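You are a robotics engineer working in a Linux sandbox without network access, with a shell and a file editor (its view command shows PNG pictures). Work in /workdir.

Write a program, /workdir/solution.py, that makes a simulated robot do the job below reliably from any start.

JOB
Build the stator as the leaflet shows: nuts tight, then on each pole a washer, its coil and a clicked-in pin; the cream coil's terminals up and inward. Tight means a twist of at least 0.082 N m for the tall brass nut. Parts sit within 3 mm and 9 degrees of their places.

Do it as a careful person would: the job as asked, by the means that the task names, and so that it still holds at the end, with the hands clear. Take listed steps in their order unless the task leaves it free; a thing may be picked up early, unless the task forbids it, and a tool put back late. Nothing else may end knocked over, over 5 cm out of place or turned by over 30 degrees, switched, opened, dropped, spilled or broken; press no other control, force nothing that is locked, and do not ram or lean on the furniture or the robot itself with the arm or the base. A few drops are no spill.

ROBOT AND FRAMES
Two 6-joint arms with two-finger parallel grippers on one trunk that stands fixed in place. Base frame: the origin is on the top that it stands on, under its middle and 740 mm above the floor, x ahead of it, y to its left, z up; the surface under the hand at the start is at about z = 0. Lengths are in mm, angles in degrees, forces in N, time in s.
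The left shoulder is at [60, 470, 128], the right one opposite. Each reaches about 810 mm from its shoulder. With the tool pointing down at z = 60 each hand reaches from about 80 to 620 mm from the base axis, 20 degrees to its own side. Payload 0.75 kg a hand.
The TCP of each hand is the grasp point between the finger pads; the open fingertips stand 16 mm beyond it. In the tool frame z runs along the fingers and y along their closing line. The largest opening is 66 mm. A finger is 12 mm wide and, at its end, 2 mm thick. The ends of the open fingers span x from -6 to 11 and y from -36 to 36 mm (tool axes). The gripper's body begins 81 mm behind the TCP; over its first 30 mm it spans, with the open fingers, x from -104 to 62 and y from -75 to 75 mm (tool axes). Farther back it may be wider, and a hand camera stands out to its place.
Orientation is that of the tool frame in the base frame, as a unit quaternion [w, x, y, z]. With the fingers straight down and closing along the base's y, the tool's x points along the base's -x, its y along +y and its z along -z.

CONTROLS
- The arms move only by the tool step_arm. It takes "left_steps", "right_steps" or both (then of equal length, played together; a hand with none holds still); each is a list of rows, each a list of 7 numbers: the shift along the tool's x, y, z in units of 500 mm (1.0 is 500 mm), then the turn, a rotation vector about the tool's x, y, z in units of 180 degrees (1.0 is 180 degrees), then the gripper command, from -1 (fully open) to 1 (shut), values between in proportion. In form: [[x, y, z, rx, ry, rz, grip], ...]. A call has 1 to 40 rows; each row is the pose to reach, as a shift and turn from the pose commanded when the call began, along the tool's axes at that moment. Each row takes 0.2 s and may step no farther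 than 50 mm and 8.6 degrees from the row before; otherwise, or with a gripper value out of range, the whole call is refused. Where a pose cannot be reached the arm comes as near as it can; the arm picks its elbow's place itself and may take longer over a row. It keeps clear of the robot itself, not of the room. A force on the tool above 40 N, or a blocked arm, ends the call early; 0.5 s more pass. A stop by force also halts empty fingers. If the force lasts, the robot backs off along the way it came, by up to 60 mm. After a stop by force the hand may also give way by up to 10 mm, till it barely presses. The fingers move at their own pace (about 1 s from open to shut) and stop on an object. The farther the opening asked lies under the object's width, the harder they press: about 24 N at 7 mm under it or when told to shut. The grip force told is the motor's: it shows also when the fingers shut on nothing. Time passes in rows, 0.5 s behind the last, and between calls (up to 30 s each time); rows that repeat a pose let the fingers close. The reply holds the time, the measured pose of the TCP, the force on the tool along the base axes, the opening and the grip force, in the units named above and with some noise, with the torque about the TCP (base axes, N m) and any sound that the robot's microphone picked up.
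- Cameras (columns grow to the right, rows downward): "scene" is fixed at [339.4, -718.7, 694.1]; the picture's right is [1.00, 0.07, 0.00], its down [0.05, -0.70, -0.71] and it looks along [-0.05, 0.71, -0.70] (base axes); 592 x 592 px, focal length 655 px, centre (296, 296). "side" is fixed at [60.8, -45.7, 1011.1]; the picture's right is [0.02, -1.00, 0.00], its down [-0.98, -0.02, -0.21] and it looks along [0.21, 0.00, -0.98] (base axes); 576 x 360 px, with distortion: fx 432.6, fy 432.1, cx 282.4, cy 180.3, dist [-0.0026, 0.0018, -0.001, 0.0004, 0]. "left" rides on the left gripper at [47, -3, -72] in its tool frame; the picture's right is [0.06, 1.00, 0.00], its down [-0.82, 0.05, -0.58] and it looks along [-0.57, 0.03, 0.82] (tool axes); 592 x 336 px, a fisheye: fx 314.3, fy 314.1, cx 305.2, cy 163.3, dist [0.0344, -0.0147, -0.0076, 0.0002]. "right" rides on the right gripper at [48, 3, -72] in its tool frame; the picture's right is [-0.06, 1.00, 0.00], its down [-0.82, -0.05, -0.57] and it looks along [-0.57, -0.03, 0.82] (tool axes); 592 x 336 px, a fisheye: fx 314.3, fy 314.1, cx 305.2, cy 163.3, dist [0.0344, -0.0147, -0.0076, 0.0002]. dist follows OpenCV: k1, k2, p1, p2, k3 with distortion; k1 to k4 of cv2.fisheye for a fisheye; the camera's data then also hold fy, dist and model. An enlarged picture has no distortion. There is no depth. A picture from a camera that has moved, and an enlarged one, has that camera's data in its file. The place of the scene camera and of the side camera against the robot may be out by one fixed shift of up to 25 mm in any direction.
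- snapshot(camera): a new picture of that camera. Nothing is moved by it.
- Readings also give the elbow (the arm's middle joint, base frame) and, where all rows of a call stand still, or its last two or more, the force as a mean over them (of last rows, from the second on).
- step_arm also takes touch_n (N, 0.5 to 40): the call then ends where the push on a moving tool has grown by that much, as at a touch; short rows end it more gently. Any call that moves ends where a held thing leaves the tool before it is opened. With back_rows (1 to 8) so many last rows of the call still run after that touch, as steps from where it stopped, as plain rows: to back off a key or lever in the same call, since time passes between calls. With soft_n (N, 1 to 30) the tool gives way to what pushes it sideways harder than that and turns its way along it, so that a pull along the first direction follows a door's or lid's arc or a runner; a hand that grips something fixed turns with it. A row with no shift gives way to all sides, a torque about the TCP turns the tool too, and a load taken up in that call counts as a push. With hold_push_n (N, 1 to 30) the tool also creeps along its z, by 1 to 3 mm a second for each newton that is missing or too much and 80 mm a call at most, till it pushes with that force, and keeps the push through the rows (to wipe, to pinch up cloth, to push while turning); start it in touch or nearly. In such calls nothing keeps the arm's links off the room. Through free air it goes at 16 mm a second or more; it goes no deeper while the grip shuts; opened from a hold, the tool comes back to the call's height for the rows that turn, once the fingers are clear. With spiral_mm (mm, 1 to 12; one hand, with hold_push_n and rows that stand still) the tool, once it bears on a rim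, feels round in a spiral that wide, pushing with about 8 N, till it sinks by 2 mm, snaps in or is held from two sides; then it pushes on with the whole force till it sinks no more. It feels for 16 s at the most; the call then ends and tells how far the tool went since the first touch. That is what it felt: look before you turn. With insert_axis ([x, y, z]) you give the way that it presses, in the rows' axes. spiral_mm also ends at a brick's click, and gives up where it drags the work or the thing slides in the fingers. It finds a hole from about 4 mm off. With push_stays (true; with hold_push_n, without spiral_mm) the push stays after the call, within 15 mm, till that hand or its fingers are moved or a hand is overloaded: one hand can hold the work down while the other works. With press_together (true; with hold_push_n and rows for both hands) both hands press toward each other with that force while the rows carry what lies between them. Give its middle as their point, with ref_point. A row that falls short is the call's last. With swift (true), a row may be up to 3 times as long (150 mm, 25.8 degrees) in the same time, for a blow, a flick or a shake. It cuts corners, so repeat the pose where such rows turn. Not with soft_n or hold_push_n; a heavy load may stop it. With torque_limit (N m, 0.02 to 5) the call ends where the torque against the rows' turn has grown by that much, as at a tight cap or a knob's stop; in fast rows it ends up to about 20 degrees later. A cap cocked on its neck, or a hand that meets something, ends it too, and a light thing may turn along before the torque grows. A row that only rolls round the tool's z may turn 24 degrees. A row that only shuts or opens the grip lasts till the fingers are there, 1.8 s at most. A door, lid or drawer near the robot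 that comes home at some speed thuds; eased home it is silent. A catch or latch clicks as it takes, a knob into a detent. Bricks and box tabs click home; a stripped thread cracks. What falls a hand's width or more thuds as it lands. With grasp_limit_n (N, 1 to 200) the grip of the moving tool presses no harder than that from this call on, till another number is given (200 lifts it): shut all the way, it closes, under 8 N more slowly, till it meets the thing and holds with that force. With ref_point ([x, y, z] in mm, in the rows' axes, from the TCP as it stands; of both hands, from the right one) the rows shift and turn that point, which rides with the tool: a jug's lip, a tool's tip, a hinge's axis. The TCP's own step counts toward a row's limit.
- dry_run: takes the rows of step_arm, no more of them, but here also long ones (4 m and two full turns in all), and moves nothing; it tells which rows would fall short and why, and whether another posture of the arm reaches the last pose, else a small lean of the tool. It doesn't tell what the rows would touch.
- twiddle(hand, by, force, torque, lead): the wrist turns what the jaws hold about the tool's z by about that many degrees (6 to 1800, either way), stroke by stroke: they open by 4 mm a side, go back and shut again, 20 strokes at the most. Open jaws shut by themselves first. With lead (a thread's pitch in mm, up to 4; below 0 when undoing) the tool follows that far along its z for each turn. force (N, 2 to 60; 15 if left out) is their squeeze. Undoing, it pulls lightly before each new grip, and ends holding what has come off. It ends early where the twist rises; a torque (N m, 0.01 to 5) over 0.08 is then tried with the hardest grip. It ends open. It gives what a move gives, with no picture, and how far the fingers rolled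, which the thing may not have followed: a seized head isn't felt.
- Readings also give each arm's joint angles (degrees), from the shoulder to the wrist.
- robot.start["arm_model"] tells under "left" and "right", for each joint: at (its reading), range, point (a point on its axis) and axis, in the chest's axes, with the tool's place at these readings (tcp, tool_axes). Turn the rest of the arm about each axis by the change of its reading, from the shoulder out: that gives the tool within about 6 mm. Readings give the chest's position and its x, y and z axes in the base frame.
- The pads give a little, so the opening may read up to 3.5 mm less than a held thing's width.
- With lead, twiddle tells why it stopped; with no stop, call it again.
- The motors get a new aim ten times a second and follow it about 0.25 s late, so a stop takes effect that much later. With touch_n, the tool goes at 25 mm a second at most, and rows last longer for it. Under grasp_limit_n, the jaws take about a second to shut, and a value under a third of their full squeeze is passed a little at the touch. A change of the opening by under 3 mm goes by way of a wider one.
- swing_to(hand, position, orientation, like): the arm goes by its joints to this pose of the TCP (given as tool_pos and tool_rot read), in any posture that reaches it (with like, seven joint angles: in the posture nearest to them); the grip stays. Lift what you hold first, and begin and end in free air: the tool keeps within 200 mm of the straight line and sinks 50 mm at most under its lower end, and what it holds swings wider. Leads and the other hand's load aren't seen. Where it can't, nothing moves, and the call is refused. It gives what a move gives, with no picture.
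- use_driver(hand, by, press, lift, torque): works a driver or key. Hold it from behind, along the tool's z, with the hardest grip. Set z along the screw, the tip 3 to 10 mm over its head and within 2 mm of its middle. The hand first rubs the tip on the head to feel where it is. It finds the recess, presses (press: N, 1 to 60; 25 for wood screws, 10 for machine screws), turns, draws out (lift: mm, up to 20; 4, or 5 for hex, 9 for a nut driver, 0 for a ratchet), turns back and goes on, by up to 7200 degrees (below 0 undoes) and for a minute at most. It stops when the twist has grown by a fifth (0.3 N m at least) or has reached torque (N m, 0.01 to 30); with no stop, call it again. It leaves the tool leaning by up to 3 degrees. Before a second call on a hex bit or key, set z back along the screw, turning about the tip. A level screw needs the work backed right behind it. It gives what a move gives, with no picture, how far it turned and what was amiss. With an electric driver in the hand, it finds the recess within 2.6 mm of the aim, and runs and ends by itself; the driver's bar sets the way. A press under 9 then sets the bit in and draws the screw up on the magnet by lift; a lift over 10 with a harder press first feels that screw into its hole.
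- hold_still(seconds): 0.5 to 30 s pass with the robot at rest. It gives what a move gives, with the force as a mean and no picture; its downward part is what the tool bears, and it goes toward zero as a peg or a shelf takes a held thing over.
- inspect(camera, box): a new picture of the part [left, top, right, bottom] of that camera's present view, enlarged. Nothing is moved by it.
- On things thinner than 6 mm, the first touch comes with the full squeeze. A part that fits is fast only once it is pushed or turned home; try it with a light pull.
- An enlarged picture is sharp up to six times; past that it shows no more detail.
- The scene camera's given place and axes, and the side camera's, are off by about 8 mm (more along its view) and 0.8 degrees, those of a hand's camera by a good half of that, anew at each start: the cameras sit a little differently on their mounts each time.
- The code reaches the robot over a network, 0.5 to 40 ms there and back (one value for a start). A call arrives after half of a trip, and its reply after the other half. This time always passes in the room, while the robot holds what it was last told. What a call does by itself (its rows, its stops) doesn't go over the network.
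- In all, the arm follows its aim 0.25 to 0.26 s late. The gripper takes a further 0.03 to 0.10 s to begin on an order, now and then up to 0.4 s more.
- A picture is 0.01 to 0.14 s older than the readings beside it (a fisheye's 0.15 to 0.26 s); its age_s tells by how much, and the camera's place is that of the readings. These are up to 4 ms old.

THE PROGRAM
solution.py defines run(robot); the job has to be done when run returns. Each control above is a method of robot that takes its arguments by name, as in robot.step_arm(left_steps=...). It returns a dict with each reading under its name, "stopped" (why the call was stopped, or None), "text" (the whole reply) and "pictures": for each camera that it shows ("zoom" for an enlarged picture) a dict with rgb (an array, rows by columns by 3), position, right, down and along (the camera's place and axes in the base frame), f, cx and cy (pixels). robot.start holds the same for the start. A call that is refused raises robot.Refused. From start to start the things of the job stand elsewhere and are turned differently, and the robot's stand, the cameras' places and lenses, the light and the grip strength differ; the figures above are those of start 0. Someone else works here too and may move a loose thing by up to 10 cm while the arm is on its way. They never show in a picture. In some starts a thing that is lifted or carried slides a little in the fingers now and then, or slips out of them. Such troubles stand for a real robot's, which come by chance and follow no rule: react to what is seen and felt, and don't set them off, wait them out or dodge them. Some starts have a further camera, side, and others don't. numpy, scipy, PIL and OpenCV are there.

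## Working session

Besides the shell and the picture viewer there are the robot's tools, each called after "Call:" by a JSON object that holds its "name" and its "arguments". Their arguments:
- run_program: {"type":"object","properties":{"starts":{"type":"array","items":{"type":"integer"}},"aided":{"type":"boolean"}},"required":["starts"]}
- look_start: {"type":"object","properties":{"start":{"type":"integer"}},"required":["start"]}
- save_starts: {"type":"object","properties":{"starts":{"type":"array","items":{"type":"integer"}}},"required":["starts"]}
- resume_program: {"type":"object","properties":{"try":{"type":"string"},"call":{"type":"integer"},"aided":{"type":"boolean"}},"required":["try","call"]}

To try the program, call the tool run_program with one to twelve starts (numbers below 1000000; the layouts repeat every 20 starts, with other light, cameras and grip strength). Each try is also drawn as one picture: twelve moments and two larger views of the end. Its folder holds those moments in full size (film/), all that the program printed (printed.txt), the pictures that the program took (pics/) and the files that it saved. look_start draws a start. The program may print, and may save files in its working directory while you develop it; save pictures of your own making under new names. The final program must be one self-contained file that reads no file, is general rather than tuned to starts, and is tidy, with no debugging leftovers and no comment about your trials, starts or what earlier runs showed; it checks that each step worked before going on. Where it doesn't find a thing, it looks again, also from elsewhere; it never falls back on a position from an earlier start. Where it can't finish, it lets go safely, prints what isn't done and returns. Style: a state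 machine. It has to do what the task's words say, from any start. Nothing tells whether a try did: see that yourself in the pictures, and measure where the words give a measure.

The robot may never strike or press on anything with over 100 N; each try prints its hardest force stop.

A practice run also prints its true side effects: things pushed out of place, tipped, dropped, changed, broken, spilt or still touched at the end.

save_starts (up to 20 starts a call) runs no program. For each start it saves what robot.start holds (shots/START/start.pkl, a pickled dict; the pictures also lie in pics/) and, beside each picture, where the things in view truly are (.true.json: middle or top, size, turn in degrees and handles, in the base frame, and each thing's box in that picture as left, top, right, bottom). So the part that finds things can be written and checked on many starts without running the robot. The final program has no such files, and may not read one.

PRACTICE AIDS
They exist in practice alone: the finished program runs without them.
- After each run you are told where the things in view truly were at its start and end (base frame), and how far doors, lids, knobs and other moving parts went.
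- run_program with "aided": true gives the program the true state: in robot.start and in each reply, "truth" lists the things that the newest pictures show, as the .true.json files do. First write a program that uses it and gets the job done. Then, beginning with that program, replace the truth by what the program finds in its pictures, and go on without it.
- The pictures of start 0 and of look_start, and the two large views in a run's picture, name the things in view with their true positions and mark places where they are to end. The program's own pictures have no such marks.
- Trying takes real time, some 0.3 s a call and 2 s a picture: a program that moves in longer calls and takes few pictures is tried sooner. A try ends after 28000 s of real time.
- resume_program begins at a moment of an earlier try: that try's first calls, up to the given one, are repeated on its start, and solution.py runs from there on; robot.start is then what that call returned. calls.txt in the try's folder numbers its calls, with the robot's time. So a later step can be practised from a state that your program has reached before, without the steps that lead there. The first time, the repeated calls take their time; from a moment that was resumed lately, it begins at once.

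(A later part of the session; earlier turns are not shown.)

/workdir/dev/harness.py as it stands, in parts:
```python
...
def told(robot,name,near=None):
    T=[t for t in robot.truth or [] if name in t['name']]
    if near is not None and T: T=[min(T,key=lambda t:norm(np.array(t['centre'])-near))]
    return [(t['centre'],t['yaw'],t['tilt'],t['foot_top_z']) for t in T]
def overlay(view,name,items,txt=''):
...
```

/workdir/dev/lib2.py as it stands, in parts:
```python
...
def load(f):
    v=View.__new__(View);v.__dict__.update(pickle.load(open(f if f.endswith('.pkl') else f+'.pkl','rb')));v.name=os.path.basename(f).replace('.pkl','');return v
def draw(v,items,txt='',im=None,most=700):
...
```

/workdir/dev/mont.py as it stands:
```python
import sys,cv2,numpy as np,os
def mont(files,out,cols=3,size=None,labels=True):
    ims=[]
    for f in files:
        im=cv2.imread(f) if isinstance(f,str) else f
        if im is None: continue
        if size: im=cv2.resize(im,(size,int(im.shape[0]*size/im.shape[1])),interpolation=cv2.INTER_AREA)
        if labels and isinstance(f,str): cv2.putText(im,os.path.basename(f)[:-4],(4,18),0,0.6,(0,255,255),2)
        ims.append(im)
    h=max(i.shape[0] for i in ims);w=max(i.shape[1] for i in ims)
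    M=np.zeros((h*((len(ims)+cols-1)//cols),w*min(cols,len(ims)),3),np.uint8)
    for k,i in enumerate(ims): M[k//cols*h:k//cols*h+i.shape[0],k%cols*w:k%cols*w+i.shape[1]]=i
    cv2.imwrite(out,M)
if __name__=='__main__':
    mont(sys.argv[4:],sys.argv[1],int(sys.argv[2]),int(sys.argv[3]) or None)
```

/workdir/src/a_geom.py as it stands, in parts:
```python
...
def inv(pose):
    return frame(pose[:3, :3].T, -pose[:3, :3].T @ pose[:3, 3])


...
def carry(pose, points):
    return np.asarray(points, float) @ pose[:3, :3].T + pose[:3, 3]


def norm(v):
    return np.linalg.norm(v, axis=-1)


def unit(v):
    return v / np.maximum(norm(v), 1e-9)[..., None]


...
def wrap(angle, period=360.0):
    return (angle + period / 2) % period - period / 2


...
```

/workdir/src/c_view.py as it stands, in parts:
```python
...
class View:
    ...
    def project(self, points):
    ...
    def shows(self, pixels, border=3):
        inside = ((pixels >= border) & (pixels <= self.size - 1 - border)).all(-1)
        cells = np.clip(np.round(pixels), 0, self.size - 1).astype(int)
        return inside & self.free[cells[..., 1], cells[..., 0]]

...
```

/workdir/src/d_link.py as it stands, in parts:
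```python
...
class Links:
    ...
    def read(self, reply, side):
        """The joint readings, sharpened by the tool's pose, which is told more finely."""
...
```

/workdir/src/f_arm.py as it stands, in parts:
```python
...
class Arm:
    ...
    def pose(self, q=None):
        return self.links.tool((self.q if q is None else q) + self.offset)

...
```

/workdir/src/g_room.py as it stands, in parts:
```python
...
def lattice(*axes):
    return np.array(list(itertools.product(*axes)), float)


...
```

Call:
{"name": "run_program", "arguments": {"starts": [0,1,2,3,4,5,6,7,8,9], "aided": true}}

```text
start 0: the program ran to its end; ended at 128 s after 57 calls; force stops 0; side effects: none; picture: runs/023_start0/film.png
truly, at the start (base frame, mm): five-pole core middle [424.0, 154.0, 6.0], turned -114.0 degrees; red pole washer middle [288.0, -194.0, 19.0], turned -86.0 degrees; cream source coil middle [180.0, -41.0, 18.0], turned -53.0 degrees; red pole washer middle [290.0, -226.0, 19.0], turned -86.0 degrees; copper lighting coil middle [218.0, 130.0, 15.0], turned 35.0 degrees; red pole washer middle [292.0, -258.0, 19.0], turned -86.0 degrees; green charging coil middle [245.0, 286.0, 15.0], turned 74.0 degrees; red pole washer middle [295.0, -290.0, 19.0], turned -86.0 degrees; green charging coil middle [463.0, 28.0, 15.0], turned 13.0 degrees; red pole washer middle [297.0, -322.0, 19.0], turned -86.0 degrees; copper lighting coil middle [211.0, 29.0, 15.0], turned -79.0 degrees; black pickup middle [78.0, -301.0, 14.0], turned 126.0 degrees; tall brass nut middle [462.0, -31.0, 6.0], turned 74.0 degrees; tall brass nut middle [395.0, -393.0, 6.0], turned 136.0 degrees; yellow locking pin middle [259.0, -71.0, 11.0], turned -61.0 degrees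; yellow locking pin middle [272.0, 55.0, 11.0], turned 102.0 degrees
truly, at the end (base frame, mm): five-pole core middle [424.0, 154.0, 6.0], turned -114.0 degrees; red pole washer middle [288.0, -194.0, 19.0], turned -86.0 degrees; cream source coil middle [180.0, -41.0, 18.0], turned -53.0 degrees; red pole washer middle [290.0, -226.0, 19.0], turned -86.0 degrees; copper lighting coil middle [218.0, 130.0, 15.0], turned 35.0 degrees; red pole washer middle [292.0, -258.0, 19.0], turned -86.0 degrees; green charging coil middle [245.0, 286.0, 15.0], turned 74.0 degrees; red pole washer middle [295.0, -290.0, 19.0], turned -86.0 degrees; green charging coil middle [463.0, 28.0, 15.0], turned 13.0 degrees; red pole washer middle [297.0, -322.0, 19.0], turned -86.0 degrees; copper lighting coil middle [211.0, 29.0, 15.0], turned -79.0 degrees; black pickup middle [78.0, -301.0, 14.0], turned 126.0 degrees; tall brass nut middle [462.0, -31.0, 6.0], turned 74.0 degrees; tall brass nut middle [395.0, -393.0, 6.0], turned 136.0 degrees; yellow locking pin middle [259.0, -71.0, 11.0], turned -61.0 degrees; yellow locking pin middle [272.0, 55.0, 11.0], turned 102.0 degrees
[347.2  -50.17  -0.13]
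CHECKPOINT cal call 30
15 7 128.4

start 1: the program ran to its end; ended at 140 s after 59 calls; force stops 0; side effects: none; picture: runs/023_start1/film.png
truly, at the start (base frame, mm): five-pole core middle [526.0, 252.0, 6.0], turned 86.0 degrees; red pole washer middle [170.0, -124.0, 19.0], turned -102.0 degrees; cream source coil middle [225.0, 111.0, 18.0], turned -145.0 degrees; red pole washer middle [164.0, -156.0, 19.0], turned -102.0 degrees; copper lighting coil middle [344.0, 147.0, 15.0], turned 92.0 degrees; red pole washer middle [157.0, -187.0, 19.0], turned -102.0 degrees; green charging coil middle [331.0, 189.0, 15.0], turned 86.0 degrees; red pole washer middle [151.0, -218.0, 19.0], turned -102.0 degrees; green charging coil middle [122.0, 294.0, 15.0], turned -23.0 degrees; red pole washer middle [144.0, -249.0, 19.0], turned -102.0 degrees; copper lighting coil middle [451.0, -37.0, 15.0], turned -171.0 degrees; black pickup middle [241.0, -32.0, 14.0], turned -165.0 degrees; tall brass nut middle [316.0, 75.0, 6.0], turned -86.0 degrees; tall brass nut middle [540.0, -325.0, 6.0], turned 84.0 degrees; yellow locking pin middle [446.0, -155.0, 11.0], turned 100.0 degrees; yellow locking pin middle [436.0, -106.0, 11.0], turned 110.0 degrees
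truly, at the end (base frame, mm): five-pole core middle [526.0, 252.0, 6.0], turned 86.0 degrees; red pole washer middle [170.0, -124.0, 19.0], turned -102.0 degrees; cream source coil middle [225.0, 111.0, 18.0], turned -145.0 degrees; red pole washer middle [164.0, -156.0, 19.0], turned -102.0 degrees; copper lighting coil middle [344.0, 147.0, 15.0], turned 92.0 degrees; red pole washer middle [157.0, -187.0, 19.0], turned -102.0 degrees; green charging coil middle [331.0, 189.0, 15.0], turned 86.0 degrees; red pole washer middle [151.0, -218.0, 19.0], turned -102.0 degrees; green charging coil middle [122.0, 294.0, 15.0], turned -23.0 degrees; red pole washer middle [144.0, -249.0, 19.0], turned -102.0 degrees; copper lighting coil middle [451.0, -37.0, 15.0], turned -171.0 degrees; black pickup middle [241.0, -32.0, 14.0], turned -165.0 degrees; tall brass nut middle [316.0, 75.0, 6.0], turned -86.0 degrees; tall brass nut middle [540.0, -325.0, 6.0], turned 84.0 degrees; yellow locking pin middle [446.0, -155.0, 11.0], turned 100.0 degrees; yellow locking pin middle [436.0, -106.0, 11.0], turned 110.0 degrees
cal failed right 2
[351.74 -52.17   0.02]
CHECKPOINT cal call 32
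15 7 139.7

start 2: the program ran to its end; ended at 124 s after 55 calls; force stops 0; side effects: none; picture: runs/023_start2/film.png
truly, at the start (base frame, mm): five-pole core middle [379.0, 125.0, 6.0], turned -96.0 degrees; red pole washer middle [230.0, -245.0, 19.0], turned -104.0 degrees; cream source coil middle [400.0, -99.0, 18.0], turned -7.0 degrees; red pole washer middle [222.0, -276.0, 19.0], turned -104.0 degrees; copper lighting coil middle [382.0, 273.0, 15.0], turned 167.0 degrees; red pole washer middle [215.0, -307.0, 19.0], turned -104.0 degrees; green charging coil middle [226.0, 83.0, 15.0], turned -13.0 degrees; red pole washer middle [207.0, -338.0, 19.0], turned -104.0 degrees; green charging coil middle [186.0, 18.0, 15.0], turned 91.0 degrees; red pole washer middle [199.0, -370.0, 19.0], turned -104.0 degrees; copper lighting coil middle [266.0, 150.0, 15.0], turned -91.0 degrees; black pickup middle [160.0, -174.0, 14.0], turned -72.0 degrees; tall brass nut middle [435.0, -214.0, 6.0], turned 124.0 degrees; tall brass nut middle [317.0, -414.0, 6.0], turned -93.0 degrees; yellow locking pin middle [94.0, -236.0, 11.0], turned -107.0 degrees; yellow locking pin middle [193.0, -88.0, 11.0], turned -163.0 degrees
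truly, at the end (base frame, mm): five-pole core middle [379.0, 125.0, 6.0], turned -96.0 degrees; red pole washer middle [230.0, -245.0, 19.0], turned -104.0 degrees; cream source coil middle [400.0, -99.0, 18.0], turned -7.0 degrees; red pole washer middle [222.0, -276.0, 19.0], turned -104.0 degrees; copper lighting coil middle [382.0, 273.0, 15.0], turned 167.0 degrees; red pole washer middle [215.0, -307.0, 19.0], turned -104.0 degrees; green charging coil middle [226.0, 83.0, 15.0], turned -13.0 degrees; red pole washer middle [207.0, -338.0, 19.0], turned -104.0 degrees; green charging coil middle [186.0, 18.0, 15.0], turned 91.0 degrees; red pole washer middle [199.0, -370.0, 19.0], turned -104.0 degrees; copper lighting coil middle [266.0, 150.0, 15.0], turned -91.0 degrees; black pickup middle [160.0, -174.0, 14.0], turned -72.0 degrees; tall brass nut middle [435.0, -214.0, 6.0], turned 124.0 degrees; tall brass nut middle [317.0, -414.0, 6.0], turned -93.0 degrees; yellow locking pin middle [94.0, -236.0, 11.0], turned -107.0 degrees; yellow locking pin middle [193.0, -88.0, 11.0], turned -163.0 degrees
cal failed right 0
[307.3  -44.15   0.8 ]
CHECKPOINT cal call 29
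11 7 123.9

start 3: the program ran to its end; ended at 128 s after 58 calls; force stops 0; side effects: none; picture: runs/023_start3/film.png
truly, at the start (base frame, mm): five-pole core middle [289.0, 210.0, 6.0], turned -125.0 degrees; red pole washer middle [289.0, -191.0, 19.0], turned -98.0 degrees; cream source coil middle [218.0, -13.0, 18.0], turned -4.0 degrees; red pole washer middle [285.0, -222.0, 19.0], turned -98.0 degrees; copper lighting coil middle [242.0, 68.0, 15.0], turned 43.0 degrees; red pole washer middle [281.0, -254.0, 19.0], turned -98.0 degrees; green charging coil middle [164.0, -168.0, 15.0], turned -85.0 degrees; red pole washer middle [276.0, -286.0, 19.0], turned -98.0 degrees; green charging coil middle [340.0, 87.0, 15.0], turned -70.0 degrees; red pole washer middle [272.0, -318.0, 19.0], turned -98.0 degrees; copper lighting coil middle [81.0, 47.0, 15.0], turned -154.0 degrees; black pickup middle [594.0, -317.0, 14.0], turned -54.0 degrees; tall brass nut middle [258.0, -143.0, 6.0], turned 80.0 degrees; tall brass nut middle [403.0, 60.0, 6.0], turned -35.0 degrees; yellow locking pin middle [554.0, -217.0, 11.0], turned 79.0 degrees; yellow locking pin middle [470.0, -383.0, 11.0], turned -21.0 degrees
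truly, at the end (base frame, mm): five-pole core middle [289.0, 210.0, 6.0], turned -125.0 degrees; red pole washer middle [289.0, -191.0, 19.0], turned -98.0 degrees; cream source coil middle [218.0, -13.0, 18.0], turned -4.0 degrees; red pole washer middle [285.0, -222.0, 19.0], turned -98.0 degrees; copper lighting coil middle [242.0, 68.0, 15.0], turned 43.0 degrees; red pole washer middle [281.0, -254.0, 19.0], turned -98.0 degrees; green charging coil middle [164.0, -168.0, 15.0], turned -85.0 degrees; red pole washer middle [276.0, -286.0, 19.0], turned -98.0 degrees; green charging coil middle [340.0, 87.0, 15.0], turned -70.0 degrees; red pole washer middle [272.0, -318.0, 19.0], turned -98.0 degrees; copper lighting coil middle [81.0, 47.0, 15.0], turned -154.0 degrees; black pickup middle [594.0, -317.0, 14.0], turned -54.0 degrees; tall brass nut middle [258.0, -143.0, 6.0], turned 80.0 degrees; tall brass nut middle [403.0, 60.0, 6.0], turned -35.0 degrees; yellow locking pin middle [554.0, -217.0, 11.0], turned 79.0 degrees; yellow locking pin middle [470.0, -383.0, 11.0], turned -21.0 degrees
[346.05 -52.37  -0.13]
CHECKPOINT cal call 31
15 7 128.4

start 4: the program ran to its end; ended at 135 s after 58 calls; force stops 0; side effects: none; picture: runs/023_start4/film.png
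truly, at the start (base frame, mm): five-pole core middle [421.0, 267.0, 6.0], turned 5.0 degrees; red pole washer middle [170.0, -142.0, 19.0], turned -106.0 degrees; cream source coil middle [409.0, 108.0, 18.0], turned -121.0 degrees; red pole washer middle [161.0, -173.0, 19.0], turned -106.0 degrees; copper lighting coil middle [298.0, 261.0, 15.0], turned -171.0 degrees; red pole washer middle [152.0, -204.0, 19.0], turned -106.0 degrees; green charging coil middle [245.0, 131.0, 15.0], turned -136.0 degrees; red pole washer middle [143.0, -234.0, 19.0], turned -106.0 degrees; green charging coil middle [254.0, 38.0, 15.0], turned -157.0 degrees; red pole washer middle [135.0, -265.0, 19.0], turned -106.0 degrees; copper lighting coil middle [130.0, -54.0, 15.0], turned 53.0 degrees; black pickup middle [476.0, -227.0, 14.0], turned 42.0 degrees; tall brass nut middle [462.0, -378.0, 6.0], turned -129.0 degrees; tall brass nut middle [348.0, -368.0, 6.0], turned -164.0 degrees; yellow locking pin middle [440.0, 38.0, 11.0], turned 88.0 degrees; yellow locking pin middle [345.0, 118.0, 11.0], turned -88.0 degrees
truly, at the end (base frame, mm): five-pole core middle [421.0, 267.0, 6.0], turned 5.0 degrees; red pole washer middle [170.0, -142.0, 19.0], turned -106.0 degrees; cream source coil middle [409.0, 108.0, 18.0], turned -121.0 degrees; red pole washer middle [161.0, -173.0, 19.0], turned -106.0 degrees; copper lighting coil middle [298.0, 261.0, 15.0], turned -171.0 degrees; red pole washer middle [152.0, -204.0, 19.0], turned -106.0 degrees; green charging coil middle [245.0, 131.0, 15.0], turned -136.0 degrees; red pole washer middle [143.0, -234.0, 19.0], turned -106.0 degrees; green charging coil middle [254.0, 38.0, 15.0], turned -157.0 degrees; red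 pole washer middle [135.0, -265.0, 19.0], turned -106.0 degrees; copper lighting coil middle [130.0, -54.0, 15.0], turned 53.0 degrees; black pickup middle [476.0, -227.0, 14.0], turned 42.0 degrees; tall brass nut middle [462.0, -378.0, 6.0], turned -129.0 degrees; tall brass nut middle [348.0, -368.0, 6.0], turned -164.0 degrees; yellow locking pin middle [440.0, 38.0, 11.0], turned 88.0 degrees; yellow locking pin middle [345.0, 118.0, 11.0], turned -88.0 degrees
[347.55 -53.56  -0.56]
CHECKPOINT cal call 31
15 7 134.6

start 5: the program ran to its end; ended at 126 s after 57 calls; force stops 0; side effects: none; picture: runs/023_start5/film.png
truly, at the start (base frame, mm): five-pole core middle [424.0, 246.0, 6.0], turned -9.0 degrees; red pole washer middle [242.0, 9.0, 19.0], turned -87.0 degrees; cream source coil middle [221.0, 183.0, 18.0], turned -100.0 degrees; red pole washer middle [243.0, -23.0, 19.0], turned -87.0 degrees; copper lighting coil middle [156.0, 201.0, 15.0], turned -44.0 degrees; red pole washer middle [245.0, -55.0, 19.0], turned -87.0 degrees; green charging coil middle [160.0, -6.0, 15.0], turned -16.0 degrees; red pole washer middle [246.0, -87.0, 19.0], turned -87.0 degrees; green charging coil middle [60.0, 270.0, 15.0], turned 41.0 degrees; red pole washer middle [248.0, -119.0, 19.0], turned -87.0 degrees; copper lighting coil middle [289.0, 175.0, 15.0], turned 132.0 degrees; black pickup middle [165.0, -81.0, 14.0], turned 124.0 degrees; tall brass nut middle [499.0, 80.0, 6.0], turned -165.0 degrees; tall brass nut middle [400.0, -290.0, 6.0], turned 42.0 degrees; yellow locking pin middle [449.0, -205.0, 11.0], turned 17.0 degrees; yellow locking pin middle [444.0, -126.0, 11.0], turned -67.0 degrees
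truly, at the end (base frame, mm): five-pole core middle [424.0, 246.0, 6.0], turned -9.0 degrees; red pole washer middle [242.0, 9.0, 19.0], turned -87.0 degrees; cream source coil middle [221.0, 183.0, 18.0], turned -100.0 degrees; red pole washer middle [243.0, -23.0, 19.0], turned -87.0 degrees; copper lighting coil middle [156.0, 201.0, 15.0], turned -44.0 degrees; red pole washer middle [245.0, -55.0, 19.0], turned -87.0 degrees; green charging coil middle [160.0, -6.0, 15.0], turned -16.0 degrees; red pole washer middle [246.0, -87.0, 19.0], turned -87.0 degrees; green charging coil middle [60.0, 270.0, 15.0], turned 41.0 degrees; red pole washer middle [248.0, -119.0, 19.0], turned -87.0 degrees; copper lighting coil middle [289.0, 175.0, 15.0], turned 132.0 degrees; black pickup middle [165.0, -81.0, 14.0], turned 124.0 degrees; tall brass nut middle [499.0, 80.0, 6.0], turned -165.0 degrees; tall brass nut middle [400.0, -290.0, 6.0], turned 42.0 degrees; yellow locking pin middle [449.0, -205.0, 11.0], turned 17.0 degrees; yellow locking pin middle [444.0, -126.0, 11.0], turned -67.0 degrees
[354.1   51.83   0.02]
CHECKPOINT cal call 31
7 7 125.8

start 6: the program ran to its end; ended at 135 s after 57 calls; force stops 0; side effects: none; picture: runs/023_start6/film.png
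truly, at the start (base frame, mm): five-pole core middle [306.0, 221.0, 6.0], turned -9.0 degrees; red pole washer middle [225.0, -122.0, 19.0], turned -82.0 degrees; cream source coil middle [116.0, 161.0, 18.0], turned -147.0 degrees; red pole washer middle [230.0, -154.0, 19.0], turned -82.0 degrees; copper lighting coil middle [195.0, 53.0, 15.0], turned -153.0 degrees; red pole washer middle [234.0, -186.0, 19.0], turned -82.0 degrees; green charging coil middle [139.0, 277.0, 15.0], turned 88.0 degrees; red pole washer middle [239.0, -217.0, 19.0], turned -82.0 degrees; green charging coil middle [352.0, 338.0, 15.0], turned 24.0 degrees; red pole washer middle [243.0, -249.0, 19.0], turned -82.0 degrees; copper lighting coil middle [272.0, 338.0, 15.0], turned -143.0 degrees; black pickup middle [394.0, -343.0, 14.0], turned -97.0 degrees; tall brass nut middle [418.0, -188.0, 6.0], turned 50.0 degrees; tall brass nut middle [298.0, 128.0, 6.0], turned -73.0 degrees; yellow locking pin middle [64.0, 54.0, 11.0], turned -77.0 degrees; yellow locking pin middle [108.0, -274.0, 11.0], turned -97.0 degrees
truly, at the end (base frame, mm): five-pole core middle [306.0, 221.0, 6.0], turned -9.0 degrees; red pole washer middle [225.0, -122.0, 19.0], turned -82.0 degrees; cream source coil middle [116.0, 161.0, 18.0], turned -147.0 degrees; red pole washer middle [230.0, -154.0, 19.0], turned -82.0 degrees; copper lighting coil middle [195.0, 53.0, 15.0], turned -153.0 degrees; red pole washer middle [234.0, -186.0, 19.0], turned -82.0 degrees; green charging coil middle [139.0, 277.0, 15.0], turned 88.0 degrees; red pole washer middle [239.0, -217.0, 19.0], turned -82.0 degrees; green charging coil middle [352.0, 338.0, 15.0], turned 24.0 degrees; red pole washer middle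 [243.0, -249.0, 19.0], turned -82.0 degrees; copper lighting coil middle [272.0, 338.0, 15.0], turned -143.0 degrees; black pickup middle [394.0, -343.0, 14.0], turned -97.0 degrees; tall brass nut middle [418.0, -188.0, 6.0], turned 50.0 degrees; tall brass nut middle [298.0, 128.0, 6.0], turned -73.0 degrees; yellow locking pin middle [64.0, 54.0, 11.0], turned -77.0 degrees; yellow locking pin middle [108.0, -274.0, 11.0], turned -97.0 degrees
[289.89  -0.76   0.3 ]
CHECKPOINT cal call 31
11 7 135.4

start 7: the program ran to its end; ended at 137 s after 58 calls; force stops 0; side effects: none; picture: runs/023_start7/film.png
truly, at the start (base frame, mm): five-pole core middle [366.0, 69.0, 6.0], turned 121.0 degrees; red pole washer middle [198.0, -235.0, 19.0], turned -76.0 degrees; cream source coil middle [394.0, -168.0, 18.0], turned -18.0 degrees; red pole washer middle [206.0, -266.0, 19.0], turned -76.0 degrees; copper lighting coil middle [97.0, -19.0, 15.0], turned -141.0 degrees; red pole washer middle [213.0, -297.0, 19.0], turned -76.0 degrees; green charging coil middle [191.0, 41.0, 15.0], turned 13.0 degrees; red pole washer middle [221.0, -328.0, 19.0], turned -76.0 degrees; green charging coil middle [372.0, -239.0, 15.0], turned -42.0 degrees; red pole washer middle [229.0, -359.0, 19.0], turned -76.0 degrees; copper lighting coil middle [207.0, -42.0, 15.0], turned 171.0 degrees; black pickup middle [389.0, -446.0, 14.0], turned 145.0 degrees; tall brass nut middle [139.0, -134.0, 6.0], turned -164.0 degrees; tall brass nut middle [434.0, -131.0, 6.0], turned 66.0 degrees; yellow locking pin middle [138.0, -4.0, 11.0], turned -4.0 degrees; yellow locking pin middle [337.0, -416.0, 11.0], turned 36.0 degrees
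truly, at the end (base frame, mm): five-pole core middle [366.0, 69.0, 6.0], turned 121.0 degrees; red pole washer middle [198.0, -235.0, 19.0], turned -76.0 degrees; cream source coil middle [394.0, -168.0, 18.0], turned -18.0 degrees; red pole washer middle [206.0, -266.0, 19.0], turned -76.0 degrees; copper lighting coil middle [97.0, -19.0, 15.0], turned -141.0 degrees; red pole washer middle [213.0, -297.0, 19.0], turned -76.0 degrees; green charging coil middle [191.0, 41.0, 15.0], turned 13.0 degrees; red pole washer middle [221.0, -328.0, 19.0], turned -76.0 degrees; green charging coil middle [372.0, -239.0, 15.0], turned -42.0 degrees; red pole washer middle [229.0, -359.0, 19.0], turned -76.0 degrees; copper lighting coil middle [207.0, -42.0, 15.0], turned 171.0 degrees; black pickup middle [389.0, -446.0, 14.0], turned 145.0 degrees; tall brass nut middle [139.0, -134.0, 6.0], turned -164.0 degrees; tall brass nut middle [434.0, -131.0, 6.0], turned 66.0 degrees; yellow locking pin middle [138.0, -4.0, 11.0], turned -4.0 degrees; yellow locking pin middle [337.0, -416.0, 11.0], turned 36.0 degrees
[ 294.22 -101.82   -0.3 ]
CHECKPOINT cal call 31
15 7 136.9

start 8: the program ran to its end; ended at 120 s after 55 calls; force stops 0; side effects: none; picture: runs/023_start8/film.png
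truly, at the start (base frame, mm): five-pole core middle [215.0, 137.0, 6.0], turned 62.0 degrees; red pole washer middle [277.0, -325.0, 19.0], turned -77.0 degrees; cream source coil middle [464.0, -47.0, 18.0], turned 5.0 degrees; red pole washer middle [284.0, -357.0, 19.0], turned -77.0 degrees; copper lighting coil middle [186.0, -89.0, 15.0], turned -130.0 degrees; red pole washer middle [291.0, -388.0, 19.0], turned -77.0 degrees; green charging coil middle [486.0, -105.0, 15.0], turned 18.0 degrees; red pole washer middle [299.0, -419.0, 19.0], turned -77.0 degrees; green charging coil middle [431.0, -288.0, 15.0], turned -170.0 degrees; red pole washer middle [306.0, -450.0, 19.0], turned -77.0 degrees; copper lighting coil middle [250.0, 7.0, 15.0], turned 46.0 degrees; black pickup middle [173.0, -162.0, 14.0], turned 42.0 degrees; tall brass nut middle [415.0, -382.0, 6.0], turned -158.0 degrees; tall brass nut middle [486.0, -152.0, 6.0], turned -71.0 degrees; yellow locking pin middle [490.0, -388.0, 11.0], turned 49.0 degrees; yellow locking pin middle [250.0, -249.0, 11.0], turned -7.0 degrees
truly, at the end (base frame, mm): five-pole core middle [215.0, 137.0, 6.0], turned 62.0 degrees; red pole washer middle [277.0, -325.0, 19.0], turned -77.0 degrees; cream source coil middle [464.0, -47.0, 18.0], turned 5.0 degrees; red pole washer middle [284.0, -357.0, 19.0], turned -77.0 degrees; copper lighting coil middle [186.0, -89.0, 15.0], turned -130.0 degrees; red pole washer middle [291.0, -388.0, 19.0], turned -77.0 degrees; green charging coil middle [486.0, -105.0, 15.0], turned 18.0 degrees; red pole washer middle [299.0, -419.0, 19.0], turned -77.0 degrees; green charging coil middle [431.0, -288.0, 15.0], turned -170.0 degrees; red pole washer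 middle [306.0, -450.0, 19.0], turned -77.0 degrees; copper lighting coil middle [250.0, 7.0, 15.0], turned 46.0 degrees; black pickup middle [173.0, -162.0, 14.0], turned 42.0 degrees; tall brass nut middle [415.0, -382.0, 6.0], turned -158.0 degrees; tall brass nut middle [486.0, -152.0, 6.0], turned -71.0 degrees; yellow locking pin middle [490.0, -388.0, 11.0], turned 49.0 degrees; yellow locking pin middle [250.0, -249.0, 11.0], turned -7.0 degrees
cal failed right 0
cal failed right 1
cal failed right 2
cal failed right 3
cal failed right 4
cal failed left 0
cal failed left 1
cal failed left 2
cal failed left 3
cal failed left 4
[320. -20.   0.]
CHECKPOINT cal call 29
11 7 119.6

start 9: the program ran to its end; ended at 134 s after 56 calls; force stops 0; side effects: none; picture: runs/023_start9/film.png
truly, at the start (base frame, mm): five-pole core middle [442.0, 247.0, 6.0], turned 2.0 degrees; red pole washer middle [147.0, -7.0, 19.0], turned -81.0 degrees; cream source coil middle [204.0, 84.0, 18.0], turned 3.0 degrees; red pole washer middle [152.0, -39.0, 19.0], turned -81.0 degrees; copper lighting coil middle [124.0, 69.0, 15.0], turned -42.0 degrees; red pole washer middle [157.0, -71.0, 19.0], turned -81.0 degrees; green charging coil middle [337.0, 206.0, 15.0], turned -112.0 degrees; red pole washer middle [162.0, -102.0, 19.0], turned -81.0 degrees; green charging coil middle [459.0, 132.0, 15.0], turned -167.0 degrees; red pole washer middle [167.0, -134.0, 19.0], turned -81.0 degrees; copper lighting coil middle [481.0, 6.0, 15.0], turned 104.0 degrees; black pickup middle [465.0, 55.0, 14.0], turned -127.0 degrees; tall brass nut middle [216.0, 40.0, 6.0], turned 51.0 degrees; tall brass nut middle [535.0, -211.0, 6.0], turned -29.0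 degrees; yellow locking pin middle [429.0, -232.0, 11.0], turned 168.0 degrees; yellow locking pin middle [272.0, -103.0, 11.0], turned -29.0 degrees
truly, at the end (base frame, mm): five-pole core middle [442.0, 247.0, 6.0], turned 2.0 degrees; red pole washer middle [147.0, -7.0, 19.0], turned -81.0 degrees; cream source coil middle [204.0, 84.0, 18.0], turned 3.0 degrees; red pole washer middle [152.0, -39.0, 19.0], turned -81.0 degrees; copper lighting coil middle [124.0, 69.0, 15.0], turned -42.0 degrees; red pole washer middle [157.0, -71.0, 19.0], turned -81.0 degrees; green charging coil middle [337.0, 206.0, 15.0], turned -112.0 degrees; red pole washer middle [162.0, -102.0, 19.0], turned -81.0 degrees; green charging coil middle [459.0, 132.0, 15.0], turned -167.0 degrees; red pole washer middle [167.0, -134.0, 19.0], turned -81.0 degrees; copper lighting coil middle [481.0, 6.0, 15.0], turned 104.0 degrees; black pickup middle [465.0, 55.0, 14.0], turned -127.0 degrees; tall brass nut middle [216.0, 40.0, 6.0], turned 51.0 degrees; tall brass nut middle [535.0, -211.0, 6.0], turned -29.0 degrees; yellow locking pin middle [429.0, -232.0, 11.0], turned 168.0 degrees; yellow locking pin middle [272.0, -103.0, 11.0], turned -29.0 degrees
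[348.48  49.98  -0.11]
CHECKPOINT cal call 30
7 11 134.3
```

```bash
cd /workdir; cat > /tmp/a.py <<'E'
exec(open('/workdir/dev/lib2.py').read())
fs=['8/cal_r0','8/cal_r1','8/cal_l0','8/cal_l2','1/cal_r2','2/cal_r0','1/cal_r0','9/cal_r0']
mont([draw(load('runs/023_start'+f),[],f) for f in fs],'/tmp/m.png',4,360)
for f in fs[:4]:
    v=load('runs/023_start'+f);print(v.pose[:3,3],v.f,v.size)
E
python3 /tmp/a.py
```

```text
[327.85 -74.79 367.19] [440.4 440.4] [592 592]
[ 414.98 -184.27  310.71] [355.1 355.1] [592 592]
[357.36  93.36 348.05] [430.1 430.1] [592 592]
[223.71 146.03 311.95] [370.7 370.7] [592 592]
```

View /tmp/m.png

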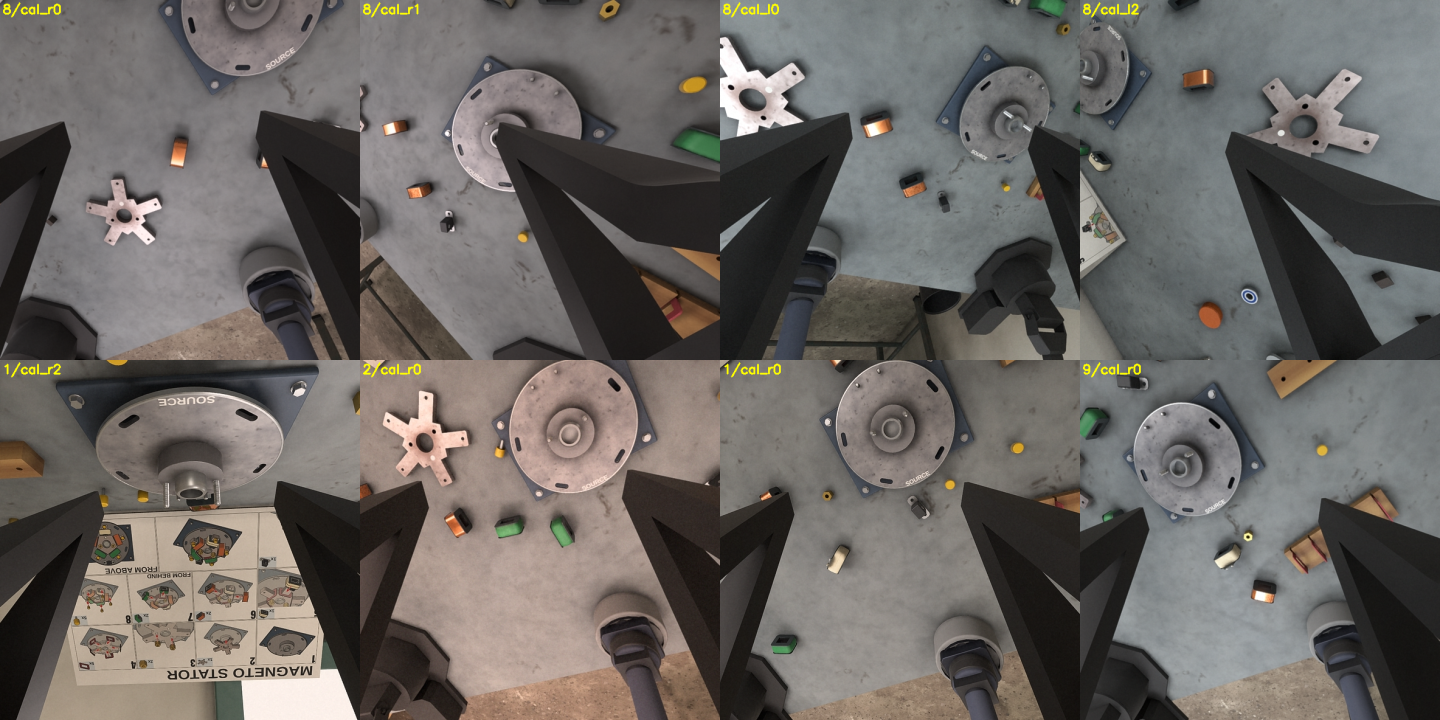

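```bash
cd /workdir; cat > dev/v1.py <<'E'
exec(open('/workdir/dev/lib2.py').read())
def ortho(V,z=0,res=1.0):
    xs=np.arange(720,-40,-res);ys=np.arange(560,-600,-res);P=np.stack(np.broadcast_arrays(xs[:,None],ys[None],z),-1).astype(float)
    best=np.zeros(P.shape[:2]);im=np.zeros(P.shape,np.uint8)
    for v in V:
        c=carry(inv(v.pose),P);px=v.project(c);sc=v.shows(px)*unit(v.pose[:3,3]-P)[...,2];m=sc>best;best[m]=sc[m]
        im[m]=cv2.remap(v.rgb,px.astype(np.float32),None,cv2.INTER_LINEAR)[m]
    return im[:,:,::-1].copy()
if __name__=='__main__':
    mont([ortho([load(f) for f in sorted(glob.glob(f'runs/023_start{s}/s??.pkl'))]) for s in (1,2,3,5,6,7)],'/tmp/m.png',2,900)
E
python3 dev/v1.py
```

```text
(no output)
```

View /tmp/m.png

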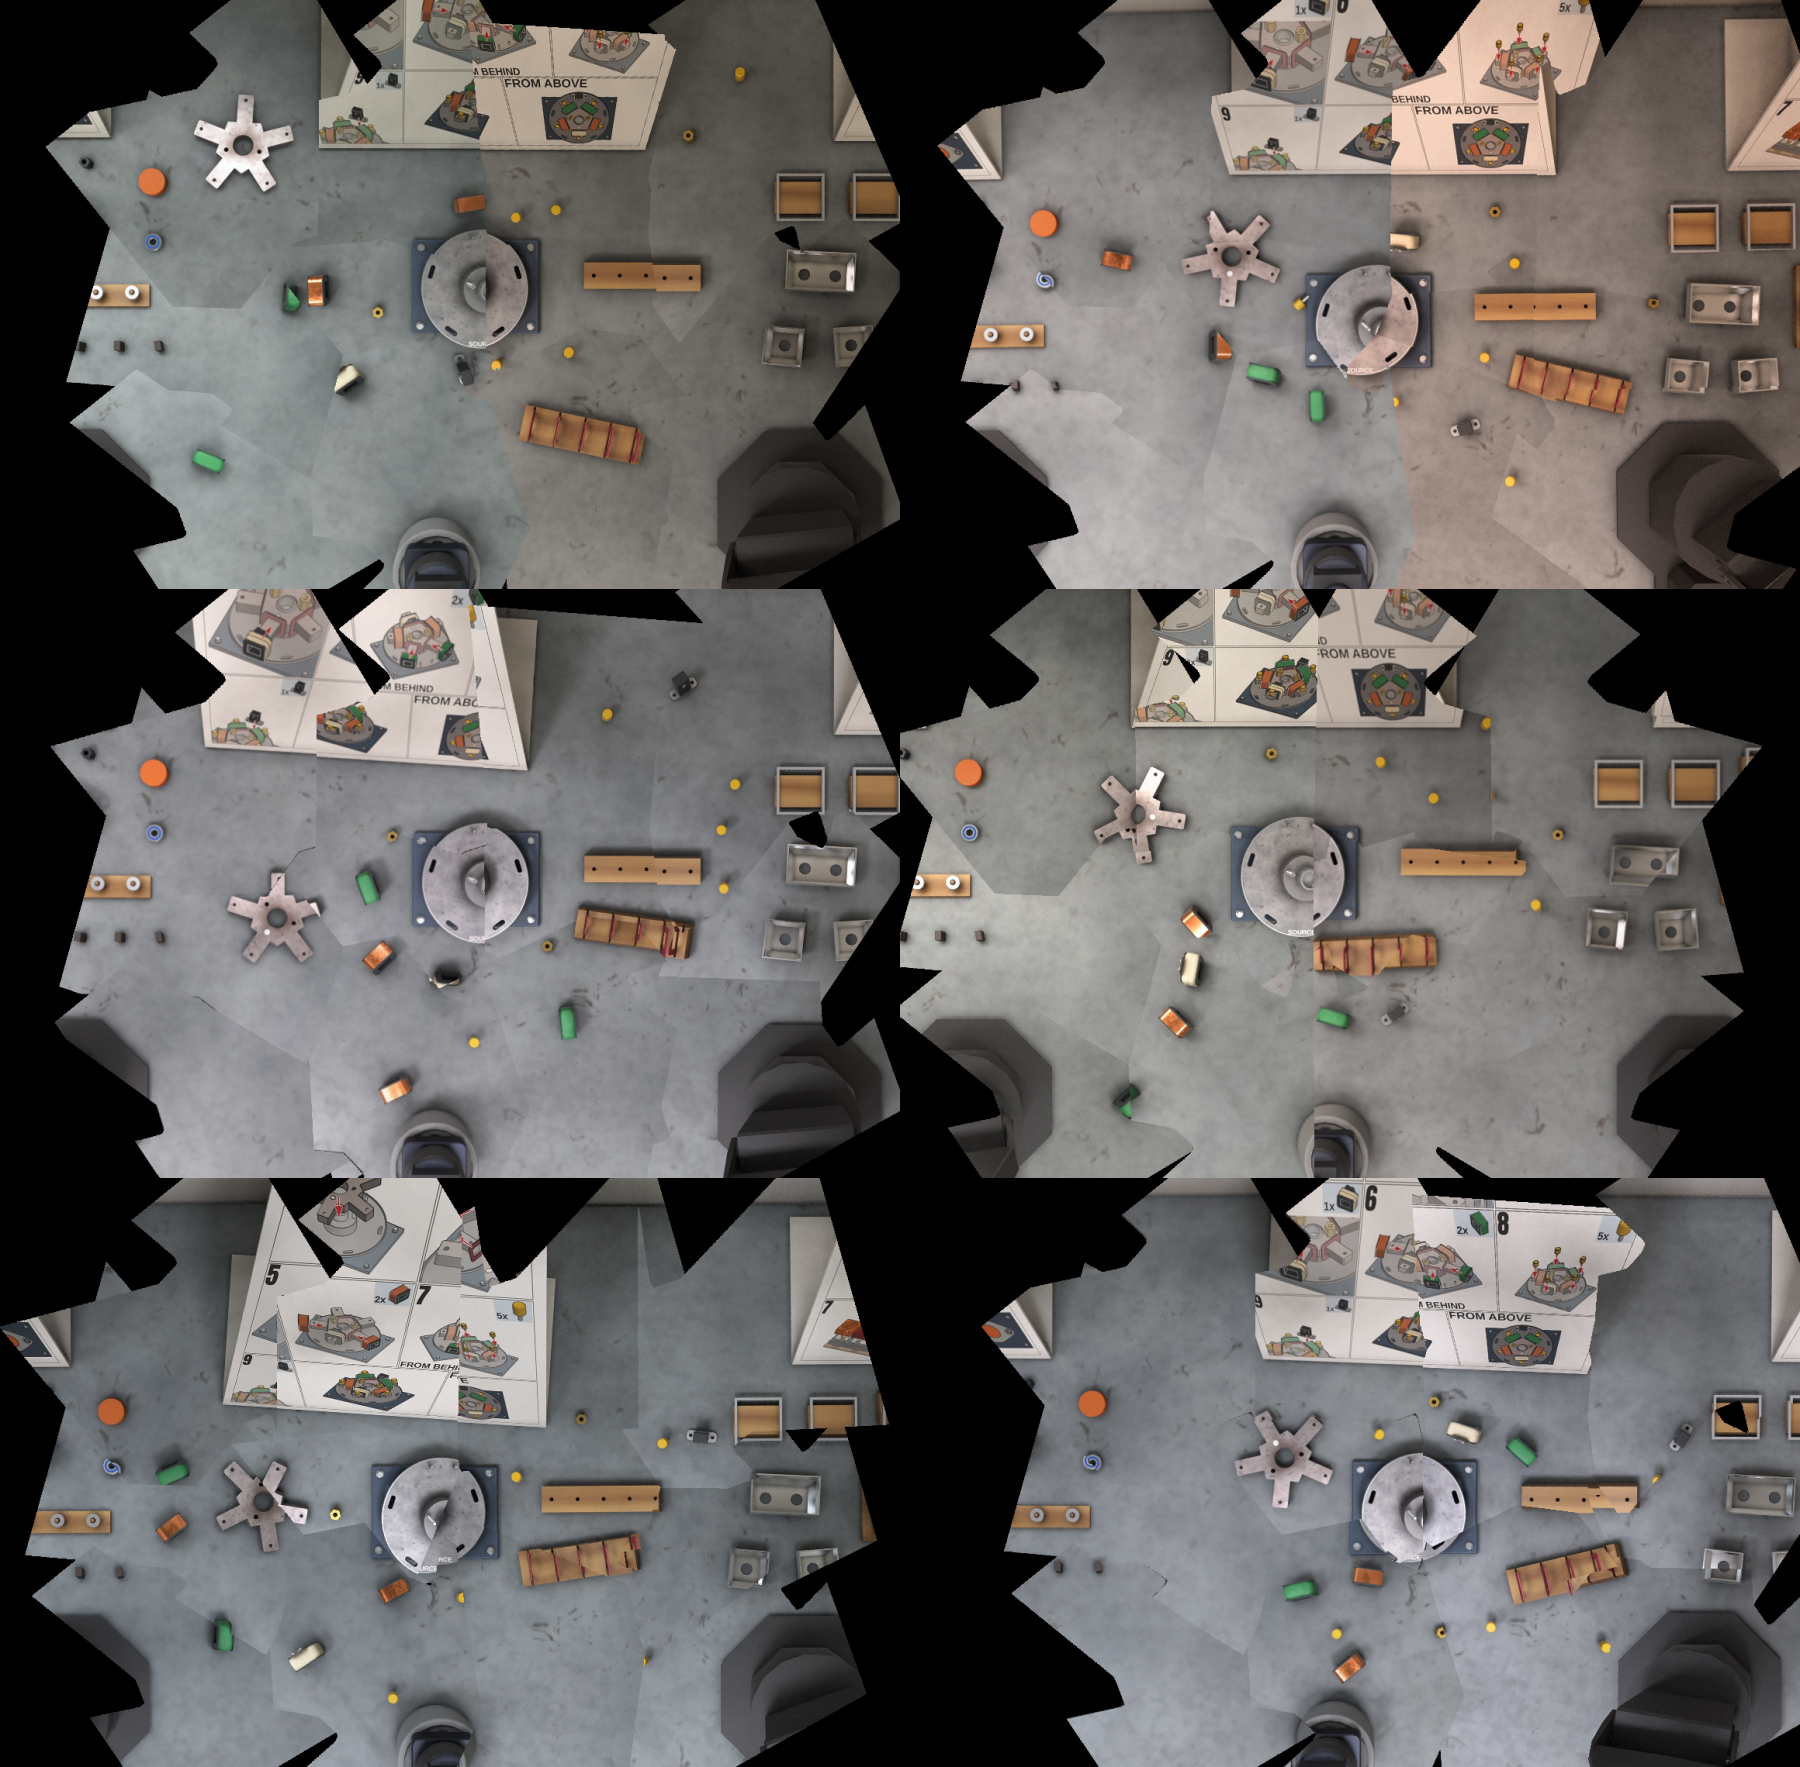

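```bash
cd /workdir; cat > dev/v2.py <<'E'
exec(open('/workdir/dev/lib2.py').read())
import json
def things(s):
    P=[]
    for f in glob.glob(f'shots/{s%20}/pics/*.true.json'):
        for t in json.load(open(f))['things']:
            if not any(p['name']==t['name'] and norm(np.subtract(p['centre'],t['centre']))<5 for p in P):P.append(t)
    return P
def hsv(v):
    im=cv2.GaussianBlur(v.rgb,(0,0),1).astype(np.float32);g=np.median(im[v.free],0)
    return cv2.cvtColor(im/g,cv2.COLOR_RGB2HSV)
if __name__=='__main__':
  R={};crops={}
  for s in (0,1,2,3,4,5,6,7,9):
    T=things(s)
    for f in sorted(glob.glob(f'runs/023_start{s}/s??.pkl')):
        v=load(f);H=hsv(v)
        for t in T:
            c=np.array(t['centre']);c[2]=t['foot_top_z'][1]-2;p=v.project(carry(inv(v.pose),c))
            if v.shows(p,30) and v.shows(p+lattice((-20,20),(-20,20))).all():
                x,y=p.astype(int);r=4 if 'coil' in t['name'] else 7;w=H[y-r:y+r+1,x-r:x+r+1].reshape(-1,3)
                w=w[w[:,1]>=np.percentile(w[:,1],70)] if 'pickup' not in t['name'] else w
                w[:,0]=wrap(w[:,0]);R.setdefault(t['name'],[]).append(np.median(w,0))
                crops.setdefault(t['name'],[]).append(cv2.resize(cv2.getRectSubPix(v.rgb,(60,60),(float(x),float(y)))[:,:,::-1],(80,80)))
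  for k,a in R.items(): print(k,len(a),*np.percentile(a,[2,20,50,80,98],axis=0).T)
  mont([c for k,a in crops.items() for c in (a[::max(1,len(a)//18)]*2)[:18]],'/tmp/m.png',18)
E
python3 dev/v2.py
```

```text
red pole washer 91 [-2.99 -0.03  2.56  8.07 30.67] [0.36 0.49 0.54 0.58 0.64] [0.58 0.75 0.88 1.07 1.45]
black pickup 14 [-144.33 -121.52  -91.72  -50.85    4.97] [0.02 0.02 0.03 0.05 0.08] [0.45 0.51 0.58 0.77 1.05]
tall brass nut 39 [-142.05   39.62   40.46   41.84   47.29] [0.04 0.51 0.59 0.66 0.75] [0.39 0.65 0.81 1.13 1.85]
cream source coil 19 [34.64 35.72 38.2  40.32 51.7 ] [0.11 0.18 0.2  0.22 0.23] [0.55 0.86 1.5  1.68 1.92]
yellow locking pin 32 [-34.02  43.52  44.12  44.95  46.21] [0.03 0.61 0.73 0.81 0.85] [0.93 1.27 1.71 1.9  2.09]
green charging coil 34 [132.85 134.12 135.47 135.94 137.43] [0.4  0.42 0.46 0.48 0.48] [0.98 1.07 1.15 1.22 1.33]
five-pole core 22 [-154.92 -103.97    6.29   13.71   21.47] [0.02 0.04 0.06 0.16 0.19] [0.26 0.46 0.63 0.71 1.01]
copper lighting coil 35 [-39.77  20.82  21.66  25.88  69.12] [0.05 0.44 0.66 0.69 0.71] [1.03 1.15 1.45 1.7  2.01]
```

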